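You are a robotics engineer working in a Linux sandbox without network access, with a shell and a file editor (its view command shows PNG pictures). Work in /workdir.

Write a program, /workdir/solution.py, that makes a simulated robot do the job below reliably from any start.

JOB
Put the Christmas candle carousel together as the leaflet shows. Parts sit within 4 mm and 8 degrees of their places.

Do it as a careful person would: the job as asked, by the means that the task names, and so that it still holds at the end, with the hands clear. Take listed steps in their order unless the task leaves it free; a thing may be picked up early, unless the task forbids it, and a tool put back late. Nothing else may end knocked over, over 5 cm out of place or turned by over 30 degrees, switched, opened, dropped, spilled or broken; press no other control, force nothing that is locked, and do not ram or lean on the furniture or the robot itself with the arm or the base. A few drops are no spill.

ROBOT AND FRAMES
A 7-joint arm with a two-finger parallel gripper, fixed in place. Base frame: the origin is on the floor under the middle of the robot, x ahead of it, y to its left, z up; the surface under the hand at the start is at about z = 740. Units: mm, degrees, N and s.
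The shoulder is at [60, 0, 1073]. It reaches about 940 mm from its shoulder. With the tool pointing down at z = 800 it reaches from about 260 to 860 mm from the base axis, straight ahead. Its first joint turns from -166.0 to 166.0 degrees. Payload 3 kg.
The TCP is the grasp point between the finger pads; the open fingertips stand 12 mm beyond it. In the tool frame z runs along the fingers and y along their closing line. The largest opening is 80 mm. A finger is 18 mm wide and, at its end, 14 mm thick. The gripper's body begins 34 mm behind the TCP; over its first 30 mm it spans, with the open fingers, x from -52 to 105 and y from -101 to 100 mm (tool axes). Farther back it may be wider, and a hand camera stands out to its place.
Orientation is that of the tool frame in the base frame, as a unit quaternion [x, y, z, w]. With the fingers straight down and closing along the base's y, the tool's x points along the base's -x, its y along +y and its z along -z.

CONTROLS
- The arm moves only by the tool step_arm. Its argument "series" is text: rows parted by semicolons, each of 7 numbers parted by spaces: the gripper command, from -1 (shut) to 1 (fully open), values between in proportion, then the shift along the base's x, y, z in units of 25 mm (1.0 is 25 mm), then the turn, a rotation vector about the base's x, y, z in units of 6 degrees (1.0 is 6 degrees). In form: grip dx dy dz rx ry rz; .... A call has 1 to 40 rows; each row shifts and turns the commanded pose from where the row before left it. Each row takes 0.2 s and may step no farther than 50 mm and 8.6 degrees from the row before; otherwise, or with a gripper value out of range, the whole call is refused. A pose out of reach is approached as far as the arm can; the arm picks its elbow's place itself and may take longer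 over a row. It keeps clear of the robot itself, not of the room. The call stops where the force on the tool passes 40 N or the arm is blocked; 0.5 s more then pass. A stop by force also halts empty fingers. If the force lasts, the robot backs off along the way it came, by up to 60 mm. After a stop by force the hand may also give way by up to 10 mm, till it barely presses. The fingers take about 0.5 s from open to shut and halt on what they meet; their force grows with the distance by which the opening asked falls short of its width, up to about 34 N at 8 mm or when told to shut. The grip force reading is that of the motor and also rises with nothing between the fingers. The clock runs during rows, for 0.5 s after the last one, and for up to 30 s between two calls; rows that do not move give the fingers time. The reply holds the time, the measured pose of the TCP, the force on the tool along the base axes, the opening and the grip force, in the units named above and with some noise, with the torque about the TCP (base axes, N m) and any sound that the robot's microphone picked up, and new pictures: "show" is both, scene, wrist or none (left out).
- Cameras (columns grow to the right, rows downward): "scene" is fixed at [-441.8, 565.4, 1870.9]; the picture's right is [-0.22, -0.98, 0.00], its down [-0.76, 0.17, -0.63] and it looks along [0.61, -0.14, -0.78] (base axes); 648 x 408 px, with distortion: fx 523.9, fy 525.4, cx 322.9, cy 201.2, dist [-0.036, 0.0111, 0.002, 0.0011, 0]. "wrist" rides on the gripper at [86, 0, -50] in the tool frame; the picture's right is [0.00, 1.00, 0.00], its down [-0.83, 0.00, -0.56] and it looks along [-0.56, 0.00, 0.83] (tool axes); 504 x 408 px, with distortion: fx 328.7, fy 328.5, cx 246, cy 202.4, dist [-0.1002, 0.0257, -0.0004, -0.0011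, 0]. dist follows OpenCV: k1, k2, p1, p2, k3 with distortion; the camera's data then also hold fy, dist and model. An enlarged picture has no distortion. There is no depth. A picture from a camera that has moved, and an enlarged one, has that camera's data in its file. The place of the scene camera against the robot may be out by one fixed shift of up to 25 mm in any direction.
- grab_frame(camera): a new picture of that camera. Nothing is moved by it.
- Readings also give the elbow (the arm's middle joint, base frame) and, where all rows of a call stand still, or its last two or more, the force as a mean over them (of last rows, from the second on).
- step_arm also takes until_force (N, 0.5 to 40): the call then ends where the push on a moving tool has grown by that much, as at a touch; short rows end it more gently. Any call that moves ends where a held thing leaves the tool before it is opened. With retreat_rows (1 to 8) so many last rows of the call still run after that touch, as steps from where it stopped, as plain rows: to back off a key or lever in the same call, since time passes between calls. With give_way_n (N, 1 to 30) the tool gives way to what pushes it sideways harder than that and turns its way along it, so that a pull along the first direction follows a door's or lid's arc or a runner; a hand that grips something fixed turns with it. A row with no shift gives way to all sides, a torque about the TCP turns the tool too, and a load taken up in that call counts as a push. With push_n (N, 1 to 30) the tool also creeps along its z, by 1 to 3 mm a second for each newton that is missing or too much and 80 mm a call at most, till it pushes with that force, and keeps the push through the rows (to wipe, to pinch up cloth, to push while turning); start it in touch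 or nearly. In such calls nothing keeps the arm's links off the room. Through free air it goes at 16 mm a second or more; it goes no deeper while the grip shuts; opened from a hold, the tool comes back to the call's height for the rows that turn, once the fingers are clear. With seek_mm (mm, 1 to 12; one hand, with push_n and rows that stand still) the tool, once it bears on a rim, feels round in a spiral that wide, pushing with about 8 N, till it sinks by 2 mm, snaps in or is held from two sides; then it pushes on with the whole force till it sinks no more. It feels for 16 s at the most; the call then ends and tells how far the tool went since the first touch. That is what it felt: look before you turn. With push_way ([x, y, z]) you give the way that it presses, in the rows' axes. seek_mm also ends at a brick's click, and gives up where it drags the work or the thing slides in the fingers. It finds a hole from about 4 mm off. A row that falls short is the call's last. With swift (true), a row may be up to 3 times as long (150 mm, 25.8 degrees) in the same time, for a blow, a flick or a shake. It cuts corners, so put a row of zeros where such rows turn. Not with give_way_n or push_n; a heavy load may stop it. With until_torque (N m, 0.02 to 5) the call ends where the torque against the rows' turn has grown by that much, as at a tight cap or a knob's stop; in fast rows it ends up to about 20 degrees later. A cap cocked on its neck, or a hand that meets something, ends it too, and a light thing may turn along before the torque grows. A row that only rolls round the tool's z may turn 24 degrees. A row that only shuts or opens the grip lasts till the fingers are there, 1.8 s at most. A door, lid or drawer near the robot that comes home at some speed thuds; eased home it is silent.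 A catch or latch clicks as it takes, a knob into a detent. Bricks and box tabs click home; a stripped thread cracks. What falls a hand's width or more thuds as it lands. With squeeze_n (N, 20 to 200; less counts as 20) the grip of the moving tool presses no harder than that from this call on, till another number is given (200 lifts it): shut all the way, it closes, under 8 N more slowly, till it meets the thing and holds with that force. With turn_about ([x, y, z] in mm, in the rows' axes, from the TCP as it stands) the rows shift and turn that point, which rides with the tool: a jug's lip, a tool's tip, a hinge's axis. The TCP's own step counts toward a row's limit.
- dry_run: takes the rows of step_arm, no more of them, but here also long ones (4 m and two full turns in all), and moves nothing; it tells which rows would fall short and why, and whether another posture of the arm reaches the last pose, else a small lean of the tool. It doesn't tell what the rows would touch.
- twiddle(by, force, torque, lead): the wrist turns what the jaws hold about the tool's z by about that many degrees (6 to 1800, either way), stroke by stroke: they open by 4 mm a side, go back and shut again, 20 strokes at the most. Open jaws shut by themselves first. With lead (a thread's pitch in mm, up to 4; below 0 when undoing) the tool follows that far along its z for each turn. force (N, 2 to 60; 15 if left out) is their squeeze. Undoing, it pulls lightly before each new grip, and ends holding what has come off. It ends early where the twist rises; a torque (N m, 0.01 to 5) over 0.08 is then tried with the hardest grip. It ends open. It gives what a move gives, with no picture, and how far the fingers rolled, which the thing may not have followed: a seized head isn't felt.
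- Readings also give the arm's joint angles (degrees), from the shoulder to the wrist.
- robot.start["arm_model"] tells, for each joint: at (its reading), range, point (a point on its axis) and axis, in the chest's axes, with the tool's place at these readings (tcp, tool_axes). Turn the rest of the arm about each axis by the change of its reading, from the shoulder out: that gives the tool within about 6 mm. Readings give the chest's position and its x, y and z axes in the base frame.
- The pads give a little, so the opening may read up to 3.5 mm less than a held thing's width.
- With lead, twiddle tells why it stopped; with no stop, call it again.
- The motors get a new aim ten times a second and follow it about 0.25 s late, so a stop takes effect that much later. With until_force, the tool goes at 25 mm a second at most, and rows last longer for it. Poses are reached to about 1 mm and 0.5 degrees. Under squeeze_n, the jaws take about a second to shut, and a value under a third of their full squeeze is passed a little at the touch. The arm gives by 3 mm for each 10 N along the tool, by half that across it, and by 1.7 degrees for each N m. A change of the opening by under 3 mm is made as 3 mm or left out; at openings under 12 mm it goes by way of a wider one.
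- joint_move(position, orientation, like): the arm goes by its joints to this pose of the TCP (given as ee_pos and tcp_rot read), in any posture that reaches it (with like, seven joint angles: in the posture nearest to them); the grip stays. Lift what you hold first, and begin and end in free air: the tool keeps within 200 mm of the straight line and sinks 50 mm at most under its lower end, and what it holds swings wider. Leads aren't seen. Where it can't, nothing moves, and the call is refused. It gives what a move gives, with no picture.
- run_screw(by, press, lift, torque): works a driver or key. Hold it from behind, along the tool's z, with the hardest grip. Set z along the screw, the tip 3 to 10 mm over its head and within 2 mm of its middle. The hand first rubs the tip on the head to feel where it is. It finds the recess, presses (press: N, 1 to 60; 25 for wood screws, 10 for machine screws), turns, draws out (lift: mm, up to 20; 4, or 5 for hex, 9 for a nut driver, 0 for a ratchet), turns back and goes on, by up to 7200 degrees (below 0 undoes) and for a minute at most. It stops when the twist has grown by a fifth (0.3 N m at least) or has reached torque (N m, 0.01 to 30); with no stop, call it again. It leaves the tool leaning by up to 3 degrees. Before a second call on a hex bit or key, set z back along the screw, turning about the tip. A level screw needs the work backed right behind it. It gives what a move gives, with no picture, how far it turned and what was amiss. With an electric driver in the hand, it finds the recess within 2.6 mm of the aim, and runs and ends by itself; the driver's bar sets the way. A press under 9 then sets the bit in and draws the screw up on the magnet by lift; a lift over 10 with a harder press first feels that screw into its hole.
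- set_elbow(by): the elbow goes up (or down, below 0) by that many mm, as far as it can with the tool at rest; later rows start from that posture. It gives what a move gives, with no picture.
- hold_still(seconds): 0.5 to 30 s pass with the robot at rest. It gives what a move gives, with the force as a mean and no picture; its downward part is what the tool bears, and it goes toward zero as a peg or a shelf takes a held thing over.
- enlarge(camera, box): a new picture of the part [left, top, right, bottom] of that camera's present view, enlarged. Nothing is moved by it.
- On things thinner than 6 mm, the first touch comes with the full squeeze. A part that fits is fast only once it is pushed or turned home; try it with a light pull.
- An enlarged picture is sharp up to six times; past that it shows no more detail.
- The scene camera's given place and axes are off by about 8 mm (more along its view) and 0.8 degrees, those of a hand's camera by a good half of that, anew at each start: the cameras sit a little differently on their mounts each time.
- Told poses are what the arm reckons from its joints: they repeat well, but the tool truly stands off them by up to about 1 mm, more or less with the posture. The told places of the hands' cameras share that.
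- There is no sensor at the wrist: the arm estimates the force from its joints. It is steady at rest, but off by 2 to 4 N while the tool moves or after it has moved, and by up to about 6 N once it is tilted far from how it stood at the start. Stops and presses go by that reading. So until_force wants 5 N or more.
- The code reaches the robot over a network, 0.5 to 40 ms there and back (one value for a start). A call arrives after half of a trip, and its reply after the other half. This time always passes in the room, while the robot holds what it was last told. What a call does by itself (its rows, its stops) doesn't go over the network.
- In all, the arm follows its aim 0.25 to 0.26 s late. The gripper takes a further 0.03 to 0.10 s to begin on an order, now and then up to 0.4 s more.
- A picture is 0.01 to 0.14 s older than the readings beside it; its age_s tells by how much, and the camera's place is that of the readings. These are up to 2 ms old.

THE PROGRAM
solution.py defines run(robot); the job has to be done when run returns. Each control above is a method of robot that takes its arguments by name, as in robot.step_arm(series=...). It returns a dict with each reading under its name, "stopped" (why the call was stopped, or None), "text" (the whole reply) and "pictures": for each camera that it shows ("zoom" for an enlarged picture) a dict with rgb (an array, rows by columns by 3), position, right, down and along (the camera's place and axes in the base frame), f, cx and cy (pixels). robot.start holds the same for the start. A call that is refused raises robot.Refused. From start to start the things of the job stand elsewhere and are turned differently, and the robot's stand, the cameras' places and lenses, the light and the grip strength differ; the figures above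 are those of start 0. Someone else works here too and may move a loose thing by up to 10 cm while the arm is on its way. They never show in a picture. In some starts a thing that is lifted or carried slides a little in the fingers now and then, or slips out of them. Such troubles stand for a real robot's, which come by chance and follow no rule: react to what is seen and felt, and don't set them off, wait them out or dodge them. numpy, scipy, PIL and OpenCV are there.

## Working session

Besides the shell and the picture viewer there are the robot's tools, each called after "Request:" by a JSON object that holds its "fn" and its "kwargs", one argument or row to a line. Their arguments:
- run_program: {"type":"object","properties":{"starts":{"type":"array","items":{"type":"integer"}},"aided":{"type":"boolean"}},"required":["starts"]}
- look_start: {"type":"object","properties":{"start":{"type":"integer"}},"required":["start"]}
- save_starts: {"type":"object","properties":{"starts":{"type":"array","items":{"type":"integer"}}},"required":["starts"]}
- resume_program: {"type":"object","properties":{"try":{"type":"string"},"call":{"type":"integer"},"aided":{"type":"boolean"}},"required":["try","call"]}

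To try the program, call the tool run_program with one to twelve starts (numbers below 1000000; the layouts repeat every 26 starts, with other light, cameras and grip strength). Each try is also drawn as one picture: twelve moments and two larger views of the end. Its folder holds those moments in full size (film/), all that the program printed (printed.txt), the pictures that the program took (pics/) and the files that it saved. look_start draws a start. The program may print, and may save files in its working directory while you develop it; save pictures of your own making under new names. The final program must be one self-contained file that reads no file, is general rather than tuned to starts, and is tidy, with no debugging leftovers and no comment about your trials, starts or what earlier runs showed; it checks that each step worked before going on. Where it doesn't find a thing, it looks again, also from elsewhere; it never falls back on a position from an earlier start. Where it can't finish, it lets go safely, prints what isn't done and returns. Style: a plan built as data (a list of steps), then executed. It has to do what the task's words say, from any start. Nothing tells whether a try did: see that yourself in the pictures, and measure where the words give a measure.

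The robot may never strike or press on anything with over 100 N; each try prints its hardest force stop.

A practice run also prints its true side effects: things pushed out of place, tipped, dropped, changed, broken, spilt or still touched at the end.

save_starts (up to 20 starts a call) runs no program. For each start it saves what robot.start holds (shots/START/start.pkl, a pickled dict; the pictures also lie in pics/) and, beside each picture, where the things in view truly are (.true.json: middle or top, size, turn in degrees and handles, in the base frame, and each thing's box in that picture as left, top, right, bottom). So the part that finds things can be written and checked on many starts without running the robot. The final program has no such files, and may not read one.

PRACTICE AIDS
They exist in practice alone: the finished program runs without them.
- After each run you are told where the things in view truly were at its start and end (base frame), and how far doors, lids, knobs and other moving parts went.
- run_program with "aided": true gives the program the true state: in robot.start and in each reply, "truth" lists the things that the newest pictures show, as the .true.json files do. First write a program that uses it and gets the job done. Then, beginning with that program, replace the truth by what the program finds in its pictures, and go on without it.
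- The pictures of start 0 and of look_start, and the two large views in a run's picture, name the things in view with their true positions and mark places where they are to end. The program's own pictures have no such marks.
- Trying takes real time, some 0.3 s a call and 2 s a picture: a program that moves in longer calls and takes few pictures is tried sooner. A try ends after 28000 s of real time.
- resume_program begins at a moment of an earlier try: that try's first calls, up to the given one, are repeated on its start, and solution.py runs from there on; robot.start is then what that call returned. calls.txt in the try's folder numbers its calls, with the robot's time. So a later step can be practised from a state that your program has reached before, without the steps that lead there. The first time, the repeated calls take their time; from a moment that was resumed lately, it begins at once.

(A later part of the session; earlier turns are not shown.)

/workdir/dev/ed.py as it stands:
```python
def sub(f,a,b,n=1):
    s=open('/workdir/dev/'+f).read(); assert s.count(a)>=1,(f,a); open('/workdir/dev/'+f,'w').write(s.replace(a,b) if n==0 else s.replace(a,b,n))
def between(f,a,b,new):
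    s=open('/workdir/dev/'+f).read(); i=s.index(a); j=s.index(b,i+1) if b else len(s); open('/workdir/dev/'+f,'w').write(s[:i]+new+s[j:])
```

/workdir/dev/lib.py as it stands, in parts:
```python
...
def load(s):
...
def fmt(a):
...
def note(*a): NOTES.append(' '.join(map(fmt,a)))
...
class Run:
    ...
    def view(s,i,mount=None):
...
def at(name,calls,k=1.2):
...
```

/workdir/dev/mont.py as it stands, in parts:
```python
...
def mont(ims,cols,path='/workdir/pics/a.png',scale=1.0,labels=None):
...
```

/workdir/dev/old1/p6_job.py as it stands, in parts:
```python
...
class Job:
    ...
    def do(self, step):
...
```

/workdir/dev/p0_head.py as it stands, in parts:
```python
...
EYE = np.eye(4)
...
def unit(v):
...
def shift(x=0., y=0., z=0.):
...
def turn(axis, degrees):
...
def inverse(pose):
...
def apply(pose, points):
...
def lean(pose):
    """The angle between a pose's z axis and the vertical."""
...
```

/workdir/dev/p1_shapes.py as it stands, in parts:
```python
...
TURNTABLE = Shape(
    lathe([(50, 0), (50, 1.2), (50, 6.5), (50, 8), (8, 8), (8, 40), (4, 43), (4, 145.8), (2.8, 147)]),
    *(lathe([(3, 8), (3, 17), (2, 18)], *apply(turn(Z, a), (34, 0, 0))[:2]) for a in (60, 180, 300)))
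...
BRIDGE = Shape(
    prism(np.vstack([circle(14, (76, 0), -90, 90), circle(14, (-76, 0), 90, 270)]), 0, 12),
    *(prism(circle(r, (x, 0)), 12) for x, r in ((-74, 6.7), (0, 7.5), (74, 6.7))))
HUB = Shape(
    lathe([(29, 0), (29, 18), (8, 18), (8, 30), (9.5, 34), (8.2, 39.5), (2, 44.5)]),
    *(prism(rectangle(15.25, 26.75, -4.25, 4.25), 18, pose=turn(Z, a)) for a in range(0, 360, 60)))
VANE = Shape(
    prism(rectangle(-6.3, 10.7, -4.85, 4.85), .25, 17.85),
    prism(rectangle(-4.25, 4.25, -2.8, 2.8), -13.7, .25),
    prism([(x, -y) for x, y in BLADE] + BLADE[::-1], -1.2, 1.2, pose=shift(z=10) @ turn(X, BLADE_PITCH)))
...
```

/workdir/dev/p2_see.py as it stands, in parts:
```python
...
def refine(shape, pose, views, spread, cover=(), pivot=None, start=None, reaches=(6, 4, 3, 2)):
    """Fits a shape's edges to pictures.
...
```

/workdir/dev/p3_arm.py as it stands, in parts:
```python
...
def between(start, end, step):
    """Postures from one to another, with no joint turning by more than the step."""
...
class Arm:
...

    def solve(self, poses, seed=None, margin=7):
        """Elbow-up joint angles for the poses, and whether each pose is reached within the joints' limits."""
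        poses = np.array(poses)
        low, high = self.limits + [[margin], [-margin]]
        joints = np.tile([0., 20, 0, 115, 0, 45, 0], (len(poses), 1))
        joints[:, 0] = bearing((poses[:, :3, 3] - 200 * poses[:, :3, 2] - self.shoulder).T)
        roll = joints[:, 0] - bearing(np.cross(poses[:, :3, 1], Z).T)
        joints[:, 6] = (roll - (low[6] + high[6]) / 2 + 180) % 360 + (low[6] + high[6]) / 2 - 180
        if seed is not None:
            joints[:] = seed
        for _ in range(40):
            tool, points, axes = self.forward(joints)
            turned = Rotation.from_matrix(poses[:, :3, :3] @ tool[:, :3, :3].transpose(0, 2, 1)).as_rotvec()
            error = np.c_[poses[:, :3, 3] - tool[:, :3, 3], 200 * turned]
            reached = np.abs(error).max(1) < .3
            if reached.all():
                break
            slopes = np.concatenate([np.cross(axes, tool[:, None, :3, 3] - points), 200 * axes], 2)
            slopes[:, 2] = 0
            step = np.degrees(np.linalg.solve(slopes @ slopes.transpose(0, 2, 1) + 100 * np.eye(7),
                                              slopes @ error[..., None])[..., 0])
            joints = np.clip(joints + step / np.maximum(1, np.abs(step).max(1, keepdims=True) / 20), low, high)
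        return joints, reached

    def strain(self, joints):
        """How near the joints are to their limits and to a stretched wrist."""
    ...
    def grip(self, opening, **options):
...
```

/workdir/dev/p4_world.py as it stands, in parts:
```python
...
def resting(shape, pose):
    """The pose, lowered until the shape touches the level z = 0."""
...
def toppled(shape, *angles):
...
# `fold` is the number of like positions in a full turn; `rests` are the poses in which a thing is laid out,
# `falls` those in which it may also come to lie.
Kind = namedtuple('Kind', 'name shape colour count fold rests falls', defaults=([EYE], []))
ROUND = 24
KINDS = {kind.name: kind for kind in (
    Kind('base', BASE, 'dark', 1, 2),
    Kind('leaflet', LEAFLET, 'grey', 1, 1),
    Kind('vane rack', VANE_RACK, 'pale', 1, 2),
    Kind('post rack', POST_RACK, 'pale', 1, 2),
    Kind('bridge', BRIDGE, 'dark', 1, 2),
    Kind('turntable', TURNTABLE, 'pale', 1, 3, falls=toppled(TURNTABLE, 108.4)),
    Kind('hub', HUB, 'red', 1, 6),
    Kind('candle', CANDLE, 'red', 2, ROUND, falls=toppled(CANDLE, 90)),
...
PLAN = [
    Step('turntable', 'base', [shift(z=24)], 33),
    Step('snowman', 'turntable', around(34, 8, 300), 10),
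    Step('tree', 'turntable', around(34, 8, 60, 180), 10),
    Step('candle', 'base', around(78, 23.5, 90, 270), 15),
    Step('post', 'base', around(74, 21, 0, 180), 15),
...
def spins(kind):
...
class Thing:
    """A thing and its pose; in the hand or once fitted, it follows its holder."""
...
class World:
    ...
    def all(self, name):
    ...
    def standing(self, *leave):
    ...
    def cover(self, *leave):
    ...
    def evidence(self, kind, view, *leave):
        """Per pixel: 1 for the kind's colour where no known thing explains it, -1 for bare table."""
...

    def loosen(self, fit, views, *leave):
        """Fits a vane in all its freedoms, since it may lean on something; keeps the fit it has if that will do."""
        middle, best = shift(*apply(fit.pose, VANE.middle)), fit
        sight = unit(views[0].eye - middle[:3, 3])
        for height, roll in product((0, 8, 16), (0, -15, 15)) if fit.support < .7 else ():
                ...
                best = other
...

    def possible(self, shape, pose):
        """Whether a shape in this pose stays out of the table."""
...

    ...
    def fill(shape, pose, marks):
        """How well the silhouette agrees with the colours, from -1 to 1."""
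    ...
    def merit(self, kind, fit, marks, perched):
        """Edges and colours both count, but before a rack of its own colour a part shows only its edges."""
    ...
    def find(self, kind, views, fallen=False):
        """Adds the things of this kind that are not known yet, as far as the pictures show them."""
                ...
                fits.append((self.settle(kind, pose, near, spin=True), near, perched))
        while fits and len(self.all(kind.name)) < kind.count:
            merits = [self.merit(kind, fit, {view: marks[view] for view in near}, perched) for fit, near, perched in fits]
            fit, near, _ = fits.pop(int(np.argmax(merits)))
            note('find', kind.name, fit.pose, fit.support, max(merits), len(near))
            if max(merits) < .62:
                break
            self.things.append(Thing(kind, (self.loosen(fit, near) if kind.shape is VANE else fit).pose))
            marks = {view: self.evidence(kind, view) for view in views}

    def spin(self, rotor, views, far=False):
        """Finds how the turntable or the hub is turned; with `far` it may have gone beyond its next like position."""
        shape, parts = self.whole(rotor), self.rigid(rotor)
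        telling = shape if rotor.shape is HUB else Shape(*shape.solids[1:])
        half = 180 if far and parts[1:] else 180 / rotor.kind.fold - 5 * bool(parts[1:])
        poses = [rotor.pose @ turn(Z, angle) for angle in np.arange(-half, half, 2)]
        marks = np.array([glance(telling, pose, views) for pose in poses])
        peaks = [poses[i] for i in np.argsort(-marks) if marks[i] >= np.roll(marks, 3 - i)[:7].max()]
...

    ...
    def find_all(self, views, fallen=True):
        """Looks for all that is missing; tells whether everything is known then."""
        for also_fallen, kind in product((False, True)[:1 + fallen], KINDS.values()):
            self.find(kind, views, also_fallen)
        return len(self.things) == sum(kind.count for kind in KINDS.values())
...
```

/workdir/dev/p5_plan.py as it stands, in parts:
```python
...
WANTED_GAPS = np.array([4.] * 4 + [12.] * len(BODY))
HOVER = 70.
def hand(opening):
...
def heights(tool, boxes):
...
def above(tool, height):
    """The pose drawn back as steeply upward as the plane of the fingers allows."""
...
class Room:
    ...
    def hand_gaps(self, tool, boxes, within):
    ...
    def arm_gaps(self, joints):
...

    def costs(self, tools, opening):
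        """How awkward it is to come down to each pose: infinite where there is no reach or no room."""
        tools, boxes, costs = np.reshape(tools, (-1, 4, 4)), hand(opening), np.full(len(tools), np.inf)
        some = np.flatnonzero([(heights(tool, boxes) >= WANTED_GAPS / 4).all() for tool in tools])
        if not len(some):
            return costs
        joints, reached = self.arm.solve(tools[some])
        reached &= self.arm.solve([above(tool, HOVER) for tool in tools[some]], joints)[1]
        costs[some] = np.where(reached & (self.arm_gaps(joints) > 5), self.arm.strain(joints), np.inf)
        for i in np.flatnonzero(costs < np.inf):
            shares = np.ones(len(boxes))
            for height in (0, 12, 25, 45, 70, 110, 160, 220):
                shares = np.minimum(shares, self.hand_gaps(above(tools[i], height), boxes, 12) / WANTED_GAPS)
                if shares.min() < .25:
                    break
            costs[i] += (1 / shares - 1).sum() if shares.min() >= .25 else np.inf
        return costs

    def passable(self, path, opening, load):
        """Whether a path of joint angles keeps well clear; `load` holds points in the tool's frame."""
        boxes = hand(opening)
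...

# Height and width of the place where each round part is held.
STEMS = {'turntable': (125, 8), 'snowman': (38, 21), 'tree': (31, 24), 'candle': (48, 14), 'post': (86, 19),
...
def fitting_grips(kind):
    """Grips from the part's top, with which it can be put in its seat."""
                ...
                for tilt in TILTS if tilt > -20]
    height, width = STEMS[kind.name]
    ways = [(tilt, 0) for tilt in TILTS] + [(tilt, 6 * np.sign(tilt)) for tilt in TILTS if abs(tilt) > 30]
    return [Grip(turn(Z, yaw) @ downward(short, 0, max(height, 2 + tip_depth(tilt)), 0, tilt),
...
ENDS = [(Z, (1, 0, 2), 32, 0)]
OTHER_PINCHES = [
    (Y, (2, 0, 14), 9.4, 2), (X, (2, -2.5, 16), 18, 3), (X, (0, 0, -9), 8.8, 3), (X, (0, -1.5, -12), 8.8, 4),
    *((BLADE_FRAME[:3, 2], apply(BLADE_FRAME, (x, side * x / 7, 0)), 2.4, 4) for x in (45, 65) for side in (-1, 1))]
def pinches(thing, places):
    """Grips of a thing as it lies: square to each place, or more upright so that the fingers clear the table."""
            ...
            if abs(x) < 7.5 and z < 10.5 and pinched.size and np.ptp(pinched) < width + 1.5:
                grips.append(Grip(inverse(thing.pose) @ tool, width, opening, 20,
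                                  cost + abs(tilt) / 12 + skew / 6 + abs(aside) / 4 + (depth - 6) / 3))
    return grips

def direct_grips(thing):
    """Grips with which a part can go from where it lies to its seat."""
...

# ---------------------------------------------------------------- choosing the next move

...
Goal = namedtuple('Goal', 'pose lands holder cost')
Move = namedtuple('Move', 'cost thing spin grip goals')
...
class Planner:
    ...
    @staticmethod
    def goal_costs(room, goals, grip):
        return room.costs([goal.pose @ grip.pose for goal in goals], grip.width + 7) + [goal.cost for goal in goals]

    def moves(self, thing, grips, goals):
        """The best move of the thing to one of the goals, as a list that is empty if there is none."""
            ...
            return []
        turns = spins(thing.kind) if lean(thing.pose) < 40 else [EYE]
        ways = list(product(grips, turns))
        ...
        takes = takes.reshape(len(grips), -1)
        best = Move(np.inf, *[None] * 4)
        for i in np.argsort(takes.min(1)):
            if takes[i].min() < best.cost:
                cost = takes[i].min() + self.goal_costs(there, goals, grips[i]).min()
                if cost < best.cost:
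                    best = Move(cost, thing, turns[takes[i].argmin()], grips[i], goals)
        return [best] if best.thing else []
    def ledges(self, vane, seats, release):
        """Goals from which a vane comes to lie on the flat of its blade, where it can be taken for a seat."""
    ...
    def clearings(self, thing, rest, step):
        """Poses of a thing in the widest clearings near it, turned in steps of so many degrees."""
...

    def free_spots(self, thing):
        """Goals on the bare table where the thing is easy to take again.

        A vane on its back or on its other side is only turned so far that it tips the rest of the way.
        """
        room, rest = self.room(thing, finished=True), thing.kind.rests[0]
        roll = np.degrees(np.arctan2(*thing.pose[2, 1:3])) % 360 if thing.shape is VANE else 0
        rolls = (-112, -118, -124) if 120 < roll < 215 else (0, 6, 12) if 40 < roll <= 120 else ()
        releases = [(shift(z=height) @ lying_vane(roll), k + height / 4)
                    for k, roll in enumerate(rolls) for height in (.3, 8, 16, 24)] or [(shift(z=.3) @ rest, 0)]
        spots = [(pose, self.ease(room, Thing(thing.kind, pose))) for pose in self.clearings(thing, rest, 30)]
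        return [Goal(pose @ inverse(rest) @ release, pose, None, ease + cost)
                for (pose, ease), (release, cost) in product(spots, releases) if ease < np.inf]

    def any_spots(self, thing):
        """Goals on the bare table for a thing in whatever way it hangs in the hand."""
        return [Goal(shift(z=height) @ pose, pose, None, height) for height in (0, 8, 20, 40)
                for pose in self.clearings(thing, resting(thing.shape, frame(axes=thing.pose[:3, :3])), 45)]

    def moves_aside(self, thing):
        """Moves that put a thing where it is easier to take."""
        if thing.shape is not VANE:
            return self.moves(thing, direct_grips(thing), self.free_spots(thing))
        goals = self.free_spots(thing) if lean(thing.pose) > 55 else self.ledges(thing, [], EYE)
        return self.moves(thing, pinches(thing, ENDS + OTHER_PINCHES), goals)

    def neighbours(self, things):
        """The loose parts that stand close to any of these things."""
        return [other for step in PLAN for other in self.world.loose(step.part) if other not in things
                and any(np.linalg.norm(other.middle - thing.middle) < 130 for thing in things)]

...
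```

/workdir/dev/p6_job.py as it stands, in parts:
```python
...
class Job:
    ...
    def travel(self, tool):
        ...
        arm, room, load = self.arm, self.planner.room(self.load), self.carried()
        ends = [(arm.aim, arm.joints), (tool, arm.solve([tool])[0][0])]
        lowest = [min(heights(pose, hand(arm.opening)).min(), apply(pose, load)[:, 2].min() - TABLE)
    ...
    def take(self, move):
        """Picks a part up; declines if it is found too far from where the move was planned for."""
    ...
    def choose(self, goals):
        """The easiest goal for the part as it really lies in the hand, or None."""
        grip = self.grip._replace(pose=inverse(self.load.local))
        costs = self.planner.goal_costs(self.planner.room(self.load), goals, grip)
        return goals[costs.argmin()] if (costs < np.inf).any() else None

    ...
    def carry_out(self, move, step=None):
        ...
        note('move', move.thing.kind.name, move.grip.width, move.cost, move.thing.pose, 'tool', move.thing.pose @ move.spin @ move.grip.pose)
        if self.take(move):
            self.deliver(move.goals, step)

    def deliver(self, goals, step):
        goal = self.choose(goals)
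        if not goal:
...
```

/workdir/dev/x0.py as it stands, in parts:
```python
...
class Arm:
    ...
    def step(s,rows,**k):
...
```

```bash
cd /workdir/dev && cat > slips.py <<'E'
import glob,re,sys
for f in sorted(glob.glob(f'/workdir/runs/{sys.argv[1]}_start*/log.txt')):
    L=open(f).read().split('\n'); T={int(l.split()[0]):float(l.split()[1]) for l in open(f.replace('log.txt','calls.txt')) if l[0].isdigit()}
    g=None; n=0
    for i,l in enumerate(L):
        if ' gripped ' in l and 'TROUBLE' not in l: g=l; n+=1
        if 'slipped' in l:
            st=[k for k in L[i-2:i+2] if 'left the tool' in k]; c=int((st or [l])[0].split()[0])
            print(f.split('/')[3],n,l.split()[3],'from',g.split('(')[1].split('|')[0],'at',st[0].split('one')[-1] if st else '?','dt',round(T[c]-T[int(g.split()[0])],1))
E
python3 slips.py '0[12][4890]'; cat > t8.py <<'E'
from lib import *
a=at('024_start41',[199,213],1.3)+at('024_start31',[357,361],1.3)
r=Run('024_start41'); print([(n,fmt(p)) for n,p,h in r.shots[52]['things'] if n=='tree'])
mont(a,2)
E
python3 t8.py; grep ' find ' ../runs/024_start41/log.txt | tail -n +21 | head -8;  ./lg 024_start33 70 140 150 | grep -v -e seat.[0-9] | head -30
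```

```text
019_start16 21 vane from 768.7 17.0 754.4 at  [788.   36.3 825.1] dt 5.5
020_start16 15 vane from 568.2 57.1 753.8 at  [724.1  81.6 826.3] dt 5.8
020_start16 18 vane from 717.8 55.4 775.7 at  [684.7  31.9 836.8] dt 7.5
024_start31 12 bridge from 250.4 433.3 754.1 at  [249.8 433.  946. ] dt 4.7
024_start33 2 vane from 629.7 516.7 753.4 at  [629.9 516.3 779. ] dt 1.3
024_start35 5 tree from 390.4 685.3 771.6 at  [ 452.   585.6 1003.8] dt 6.7
024_start35 13 hub from 468.0 218.9 754.8 at  [467.8 219.2 905.4] dt 4.6
024_start41 6 tree from 234.1 694.0 771.9 at  [233.8 693.3 841.1] dt 3.7
[('tree', '(437.6 428.4 772.3|46.0 -0.2 0.0)'), ('tree', '(255.7 723.2 755.8|-169.0 81.6 -180.0)')]
  46 find vane (755.4 243.1 745.6|170.0 -6.8 -80.0) 0.71 1.18 4
  46 find vane (820.8 326.1 745.7|-48.9 -9.5 -90.0) 0.70 1.07 2
 195 find tree (273.1 724.9 740.0|0.0 0.0 0.0) 0.39 0.64 3
 209 find tree (271.9 725.3 740.0|0.0 0.0 0.0) 0.42 0.62 3
 223 find tree (267.5 726.3 740.0|0.0 0.0 0.0) 0.39 0.59 3
 223 find tree (255.7 723.2 755.8|-169.0 81.6 -180.0) 0.74 1.13 3
#17   75   sight vane (628.9 519.0 745.5|-121.2 -8.0 -89.6) 0.67 323
  78   gripped 31.40 (629.7 516.7 753.4|-121.2 -0.1 -179.9)
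  79 STOP step_arm stopped in row 3: the held thing left the tool; the commanded pose is now the measured one [629.9 516.3 779. ]
  80 TROUBLE the vane slipped out of the fingers
#18 #19 #20   91 follow (417.0 417.1 738.9|135.2 0.0 0.0) 0.68 1717
  91 move vane 2.40 10.38 (629.7 523.9 745.1|-129.5 -6.7 -80.0) tool (590.6 473.6 767.2|-124.3 -0.0 -157.3)
#21   95   sight vane (629.1 522.3 744.9|-129.4 -6.7 -79.4) 0.80 299
 100   gripped 2.00 (589.6 471.4 771.9|-124.2 -0.0 -157.0)
 104   sight vane (609.7 534.8 805.3|-131.0 -6.3 -79.2) 0.25 116
 104   slid (-0.9 -11.4 -7.9|7.9 -3.2 -14.4) 0.53
#22  109   sight vane (686.7 421.5 790.8|-149.8 -9.4 -90.3) 0.47 102
#23  114 move turntable 8 0.06 (428.3 647.8 740.0|45.7 0.0 0.0) tool (428.3 647.8 865.0|-104.3 0.0 -180.0)
#24  119   sight turntable (429.3 647.7 740.0|45.1 0.0 0.0) 0.67 657
 122   gripped 0.00 (429.5 647.7 865.7|-105.0 -0.1 -179.8)
 124 TROUBLE the turntable could not be gripped
#25 #26 #27  134 follow (417.9 418.4 738.9|135.3 0.0 0.0) 0.72 1423
 134 move turntable 8 0.04 (368.4 719.0 740.0|45.2 0.0 0.0) tool (368.4 719.0 865.0|-104.8 0.0 -180.0)
#28  138   sight turntable (369.5 718.7 740.0|45.0 0.0 0.0) 0.66 660
```

View /workdir/pics/a.png

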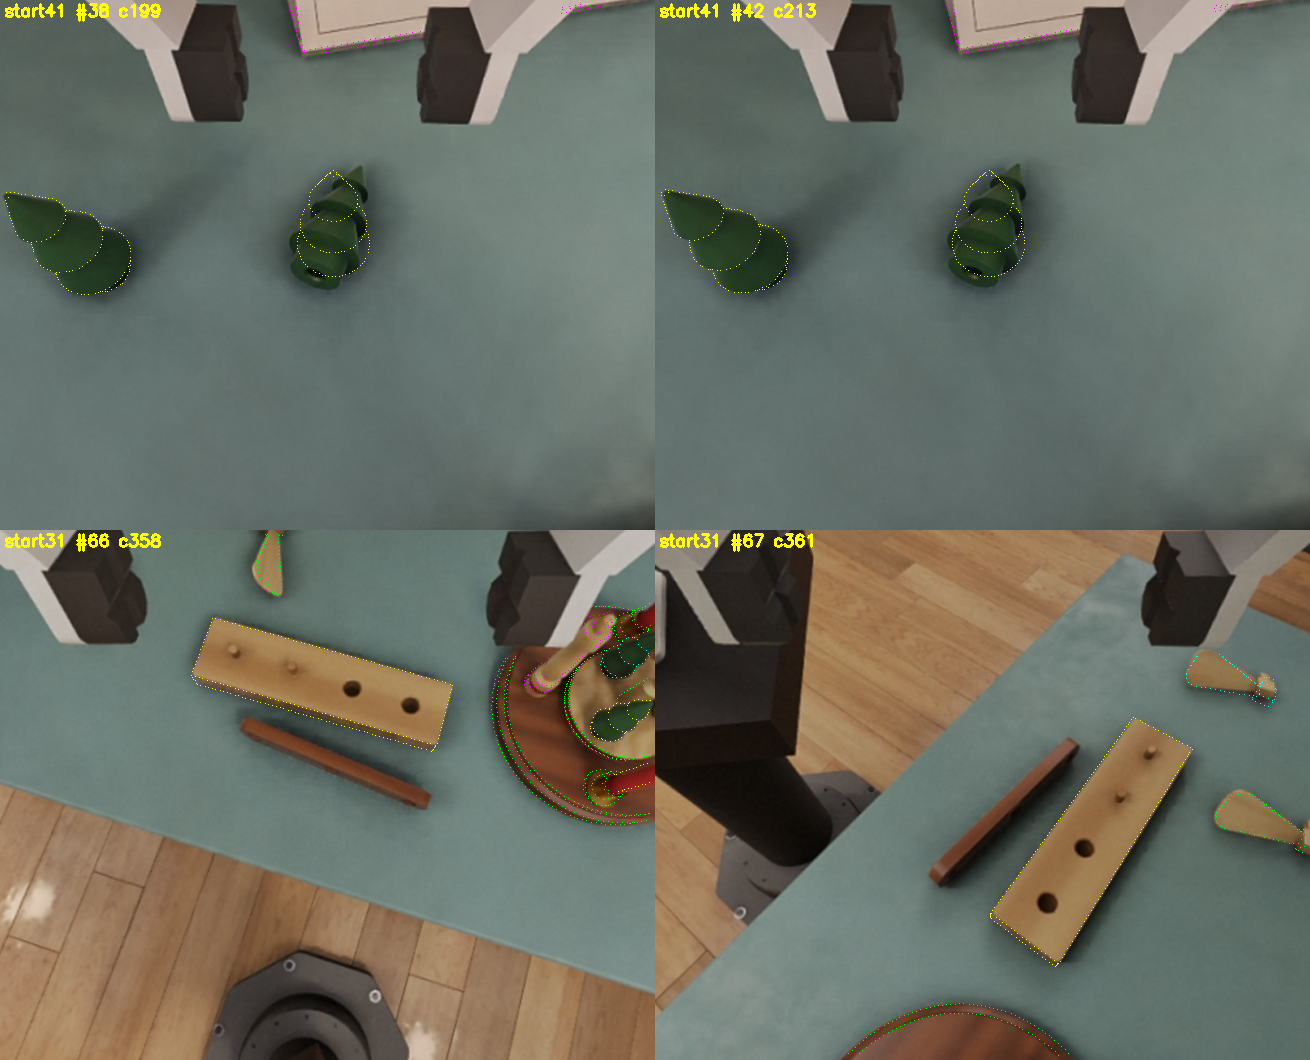

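```bash
cd /workdir/dev && mkdir -p old3 && cp p*.py old3/ && ./lg 024_start35 652 668 150; cat > e1.py <<'E'
from ed import *
# ---- kinds
sub('p4_world.py',"""# `falls` those in which it may also come to lie.
Kind = namedtuple('Kind', 'name shape colour count fold rests falls', defaults=([EYE], []))""",
"""# `falls` those in which it may also come to lie, and `steady` is a lean from which it still tips back upright.
Kind = namedtuple('Kind', 'name shape colour count fold rests falls steady', defaults=([EYE], [], 0))""")
sub('p4_world.py',"Kind('bridge', BRIDGE, 'dark', 1, 2),","Kind('bridge', BRIDGE, 'dark', 1, 2, falls=[resting(BRIDGE, turn(X, 90))], steady=55),")
sub('p4_world.py',"falls=toppled(TURNTABLE, 108.4)),","falls=toppled(TURNTABLE, 108.4), steady=45),")
sub('p4_world.py',"Kind('hub', HUB, 'red', 1, 6),","Kind('hub', HUB, 'red', 1, 6, falls=toppled(HUB, 90, 134), steady=50),")
between('p4_world.py',"    def loosen(self","    def possible(",'''    def loosen(self, kind, fit, views):
        """Fits a part in all its freedoms, since it may lie or lean on something; keeps its fit if that will do."""
        shape, middle, best = kind.shape, shift(*apply(fit.pose, kind.shape.middle)), fit
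        others = cKDTree(np.vstack([thing.cloud for thing in self.standing()]))

        def gap(pose):
            return others.query(apply(pose, shape.cloud))[0].min()

        if fit.support > .7 or shape is not VANE and gap(fit.pose) > 25:
            return fit
        sight = unit(sum(unit(view.eye - middle[:3, 3]) for view in views))
        tilts = [EYE] + [turn(unit(fit.pose[:3, i] * (1, 1, 0)), angle) for i in (0, 1) for angle in (-15, 15)
                         if abs(fit.pose[2, i]) < .7]
        if shape is VANE:
            tilts += [turn(unit(np.cross(Z, fit.pose[:3, 0])), angle) for angle in (-15, 15) if lean(fit.pose) > 45]
        for height, tilt in product((0, 10, 20, 32), tilts):
            pose = shift(*sight * height / sight[2]) @ middle @ tilt @ inverse(middle) @ fit.pose
            other = refine(shape, pose, views, [5, 5, 5, 10, 10, 10], self.cover(), reaches=(8, 5, 3, 3, 2))
            if (other.support > max(best.support, fit.support + .06) and other.count > .6 * fit.count
                    and self.possible(shape, other.pose) and (shape is VANE or gap(other.pose) < 6)):
                best = other
        return best

''')
between('p4_world.py',"        while fits and len(self.all(kind.name))","    def spin(self",'''        while fits and len(self.all(kind.name)) < kind.count:
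            seen = [{view: marks[view] for view in near} for _, near, _ in fits]
            if fallen or kind.shape is VANE:
                ranks = np.argsort([-fit.support - self.fill(kind.shape, fit.pose, shown) / 2
                                    for (fit, _, _), shown in zip(fits, seen)])
                for i in ranks[:4 if fallen and fits[ranks[0]][0].support < .7 else 1]:
                    fits[i] = (self.loosen(kind, *fits[i][:2]), *fits[i][1:])
            merits = [self.merit(kind, fit, shown, perched) for (fit, _, perched), shown in zip(fits, seen)]
            fit, near, _ = fits.pop(int(np.argmax(merits)))
            note('find', kind.name, fit.pose, fit.support, max(merits), len(near))
            if max(merits) < .62:
                break
            self.things.append(Thing(kind, fit.pose))
            marks = {view: self.evidence(kind, view) for view in views}

''')
sub('p4_world.py',"""        for also_fallen, kind in product((False, True)[:1 + fallen], KINDS.values()):
            self.find(kind, views, also_fallen)""","""        for kind in KINDS.values():
            self.find(kind, views, fallen and any(step.part == kind.name for step in PLAN))""")
# ---- grips
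between('p5_plan.py',"# Height and width of the place","TILTS =","""# Heights and widths of the places where each round part can be held; the first is the best for fitting it.
STEMS = {'turntable': [(125, 8), (95, 8), (65, 8)], 'snowman': [(38, 21), (27, 21), (10, 26.5)],
         'tree': [(31, 24), (14, 29)], 'candle': [(48, 14), (32, 14), (14, 14)],
         'post': [(86, 19), (50, 18.6), (12, 22)], 'hub': [(15, 58)]}
""")
sub('p5_plan.py',"    height, width = STEMS[kind.name]\n","    height, width = STEMS[kind.name][0]\n")
sub('p5_plan.py',"width, opening, 20,\n","width, opening, 20 if thing.shape is VANE else 34,\n")
between('p5_plan.py',"def direct_grips","# ---------------------------------------------------------------- choosing",'''def tipping_axis(thing):
    """The level axis, in a thing's frame, about which it leans."""
    return unit(np.cross(thing.pose[2, :3], Z))


def tipped(thing, angle):
    """The thing's resting pose if it leaned the same way as it does, but by this angle."""
    return resting(thing.shape, turn(tipping_axis(thing), angle))


def all_pinches(thing):
    if thing.shape is VANE:
        return pinches(thing, ENDS + OTHER_PINCHES)
    if thing.shape is BRIDGE:
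        edge = 7 * np.sign(thing.pose[2, 1])
        return pinches(thing, [place for x in (0, 34, -34, 60, -60)
                               for place in ((Z, (x, edge, 6), 12, abs(x) / 30), (Y, (x, 0, 6), 28, abs(x) / 30))])
    axis = tipping_axis(thing)
    return pinches(thing, [(axis, (0, 0, height), width, k) for k, (height, width) in enumerate(STEMS[thing.kind.name])])


def direct_grips(thing):
    """Grips with which a part can go from where it lies to its seat."""
    if lean(thing.pose) < 40:
        return fitting_grips(thing.kind)
    return all_pinches(thing) if thing.kind.name in STEMS else []


''')
sub('p5_plan.py',"""        best = Move(np.inf, *[None] * 4)
        for i in np.argsort(takes.min(1)):
            if takes[i].min() < best.cost:
                cost = takes[i].min() + self.goal_costs(there, goals, grips[i]).min()
""","""        best = Move(np.inf, *[None] * 4)
        for i in np.argsort(takes.min(1)):
            hopeful = [goal for goal in goals if takes[i].min() + goal.cost < best.cost]
            if hopeful:
                cost = takes[i].min() + self.goal_costs(there, hopeful, grips[i]).min()
""")
sub('p5_plan.py',"    def moves(self, thing, grips, goals):","    def moves(self, thing, grips, goals, spin=False):")
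sub('p5_plan.py',"turns = spins(thing.kind) if lean(thing.pose) < 40 else [EYE]","turns = spins(thing.kind) if lean(thing.pose) < 40 else [EYE]")
sub('p5_plan.py',"def moves(self, thing, grips, goals, spin=False):","def moves(self, thing, grips, goals):")
between('p5_plan.py',"    def free_spots","    def any_spots",'''    def free_spots(self, thing):
        """Goals on the bare table where the thing is easy to take again.

        A thing that has fallen over need only be turned so far that it tips the rest of the way.
        """
        room, rest = self.room(thing, finished=True), thing.kind.rests[0]
        if thing.shape is VANE:
            roll = np.degrees(np.arctan2(*thing.pose[2, 1:3])) % 360
            leans = map(lying_vane, (-112, -118, -124) if 120 < roll < 215 else (0, 6, 12) if 40 < roll <= 120 else ())
        else:
            leans = [tipped(thing, angle) for angle in range(thing.kind.steady % 10, thing.kind.steady + 1, 10)
                     if 10 < angle < lean(thing.pose) - 20]
        releases = [(shift(z=.3) @ rest, 0)] + [(shift(z=height) @ pose, 1 + k + height / 4)
                                                for k, pose in enumerate(leans) for height in (.3, 8, 16, 24)]
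        spots = [(pose, self.ease(room, Thing(thing.kind, pose))) for pose in self.clearings(thing, rest, 30)]
        return [Goal(pose @ inverse(rest) @ release, pose, None, ease + cost)
                for (pose, ease), (release, cost) in product(spots, releases) if ease < np.inf]

    def lying_spots(self, thing):
        """Goals where a fallen part lies free, with its top toward the robot, so that it can be stood up."""
        poses = [pose for fall in thing.kind.falls for pose in self.clearings(thing, tipped(thing, lean(fall)), 30)
                 if unit(pose[:2, 2]) @ unit(self.arm.shoulder[:2] - pose[:2, 3]) > .7]
        return [Goal(shift(z=height) @ pose, pose, None, height) for pose in poses for height in (.3, 5)]

''')
between('p5_plan.py',"    def moves_aside","    def neighbours",'''    def moves_aside(self, thing):
        """Moves that put a thing where it is easier to take."""
        if thing.shape is VANE:
            goals = self.free_spots(thing) if lean(thing.pose) > 55 else self.ledges(thing, [], EYE)
            return self.moves(thing, all_pinches(thing), goals)
        if lean(thing.pose) < 3:
            return self.moves(thing, fitting_grips(thing.kind), self.free_spots(thing))
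        grips = all_pinches(thing) + (fitting_grips(thing.kind) if lean(thing.pose) < 40 else [])
        return self.moves(thing, grips, self.free_spots(thing)) or self.moves(thing, grips, self.lying_spots(thing))

''')
# ---- hysteresis
sub('p5_plan.py',"    def costs(self, tools, opening):","    def costs(self, tools, opening, strict=1.):")
between('p5_plan.py',"        tools, boxes, costs = np.reshape","    def passable","""        tools, boxes, costs = np.reshape(tools, (-1, 4, 4)), hand(opening), np.full(len(tools), np.inf)
        least, margin = strict / 4, 8 * strict
        some = np.flatnonzero([(heights(tool, boxes) >= least * WANTED_GAPS).all() for tool in tools])
        if not len(some):
            return costs
        joints, reached = self.arm.solve(tools[some], margin=margin)
        reached &= self.arm.solve([above(tool, HOVER) for tool in tools[some]], joints, margin)[1]
        costs[some] = np.where(reached & (self.arm_gaps(joints) > 5 * strict), self.arm.strain(joints), np.inf)
        for i in np.flatnonzero(costs < np.inf):
            shares = np.ones(len(boxes))
            for height in (0, 12, 25, 45, 70, 110, 160, 220):
                shares = np.minimum(shares, self.hand_gaps(above(tools[i], height), boxes, 12) / WANTED_GAPS)
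                if shares.min() < least:
                    break
            costs[i] += (1 / shares - 1).sum() if shares.min() >= least else np.inf
        return costs

""")
sub('p5_plan.py','"""How awkward it is to come down to each pose: infinite where there is no reach or no room."""',
'''"""How awkward it is to come down to each pose: infinite where there is no reach or no room.

        `strict` scales the margins, so that a plan survives small changes while it is carried out.
        """''')
sub('p5_plan.py',"""    def goal_costs(room, goals, grip):
        return room.costs([goal.pose @ grip.pose for goal in goals], grip.width + 7) + [goal.cost for goal in goals]""",
"""    def goal_costs(room, goals, grip, strict=1.):
        tools = [goal.pose @ grip.pose for goal in goals]
        return room.costs(tools, grip.width + 7, strict) + [goal.cost for goal in goals]""")
sub('p6_job.py',"goals, grip)\n        return goals[costs","goals, grip, strict=.5)\n        return goals[costs")
sub('p3_arm.py',"seed=None, margin=7)","seed=None, margin=8.)")
sub('p6_job.py',"(tool, arm.solve([tool])[0][0])]","(tool, arm.solve([tool], margin=3)[0][0])]")
sub('p6_job.py',"""        if self.take(move):
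            self.deliver(move.goals, step)
""","""        if self.take(move):
            if not self.choose(move.goals):
                self.planner.failed.append(self.load.pose @ move.grip.pose @ shift(z=HOVER))
            self.deliver(move.goals, step)
""")
E
python3 e1.py; grep -n "failed" p*.py | cut -c1-160
```

```text
 652 move vane 9.40 2.79 (847.4 40.4 754.4|127.7 0.0 -28.0) tool (837.2 35.1 775.6|127.7 0.0 152.0)
#127  656   sight vane (848.4 42.4 754.5|131.5 -0.3 -29.0) 0.71 220
 659   gripped 9.20 (839.0 36.4 776.3|131.5 -0.1 152.1)
 663   sight vane (823.1 20.4 817.7|131.4 -0.5 -28.7) 0.74 190
#128  663 unload (847.4 40.4 755.1|127.7 0.0 -28.0)
 668   sight vane (846.8 40.3 800.3|127.5 -0.3 -27.5) 0.72 202
#129 
p5_plan.py:190:        self.arm, self.world, self.failed = arm, world, []
p5_plan.py:219:        for failed in self.failed:
p5_plan.py:220:            takes += [8 * (distance(tool, failed) < 8 and angle_between(tool, failed) < 20) for tool in tools]
p6_job.py:256:        self.planner.failed.append(tool)
p6_job.py:367:                self.planner.failed.append(self.load.pose @ move.grip.pose @ shift(z=HOVER))
```

```bash
cd /workdir; ls; ls dev; wc -l dev/p*.py
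```

```text
dev
pics
runs
shots
solution.py
start0
ba.py
build.py
c_fit.py
c_test.py
cal1.pkl
col.py
d1.txt
d2.txt
dry.py
e1.py
ed.py
f_test.py
g0.py
hook.py
k_test.py
lay.py
lg
lib.py
m_base.py
m_hand.py
m_parts.py
mont.py
mounts.pkl
old1
old2
old3
p0_head.py
p1_shapes.py
p2_see.py
p3_arm.py
p4_world.py
p5_plan.py
p6_job.py
p_test.py
pin.py
r_fit.py
rest.py
s_t.py
slips.py
sol_020.py
st.py
t.py
t1.py
t2.py
t3.py
t4.py
t5.py
t6.py
t7.py
t8.py
t9.py
v_fit.py
v_fit2.py
v_items.pkl
v_t3.py
v_test.py
w0.pkl
w10.pkl
w12.pkl
w17.pkl
w22.pkl
w24.pkl
w3.pkl
w5.pkl
x0.py
   88 dev/p0_head.py
  148 dev/p1_shapes.py
  168 dev/p2_see.py
  139 dev/p3_arm.py
  417 dev/p4_world.py
  327 dev/p5_plan.py
  458 dev/p6_job.py
   27 dev/p_test.py
   15 dev/pin.py
 1787 total
```

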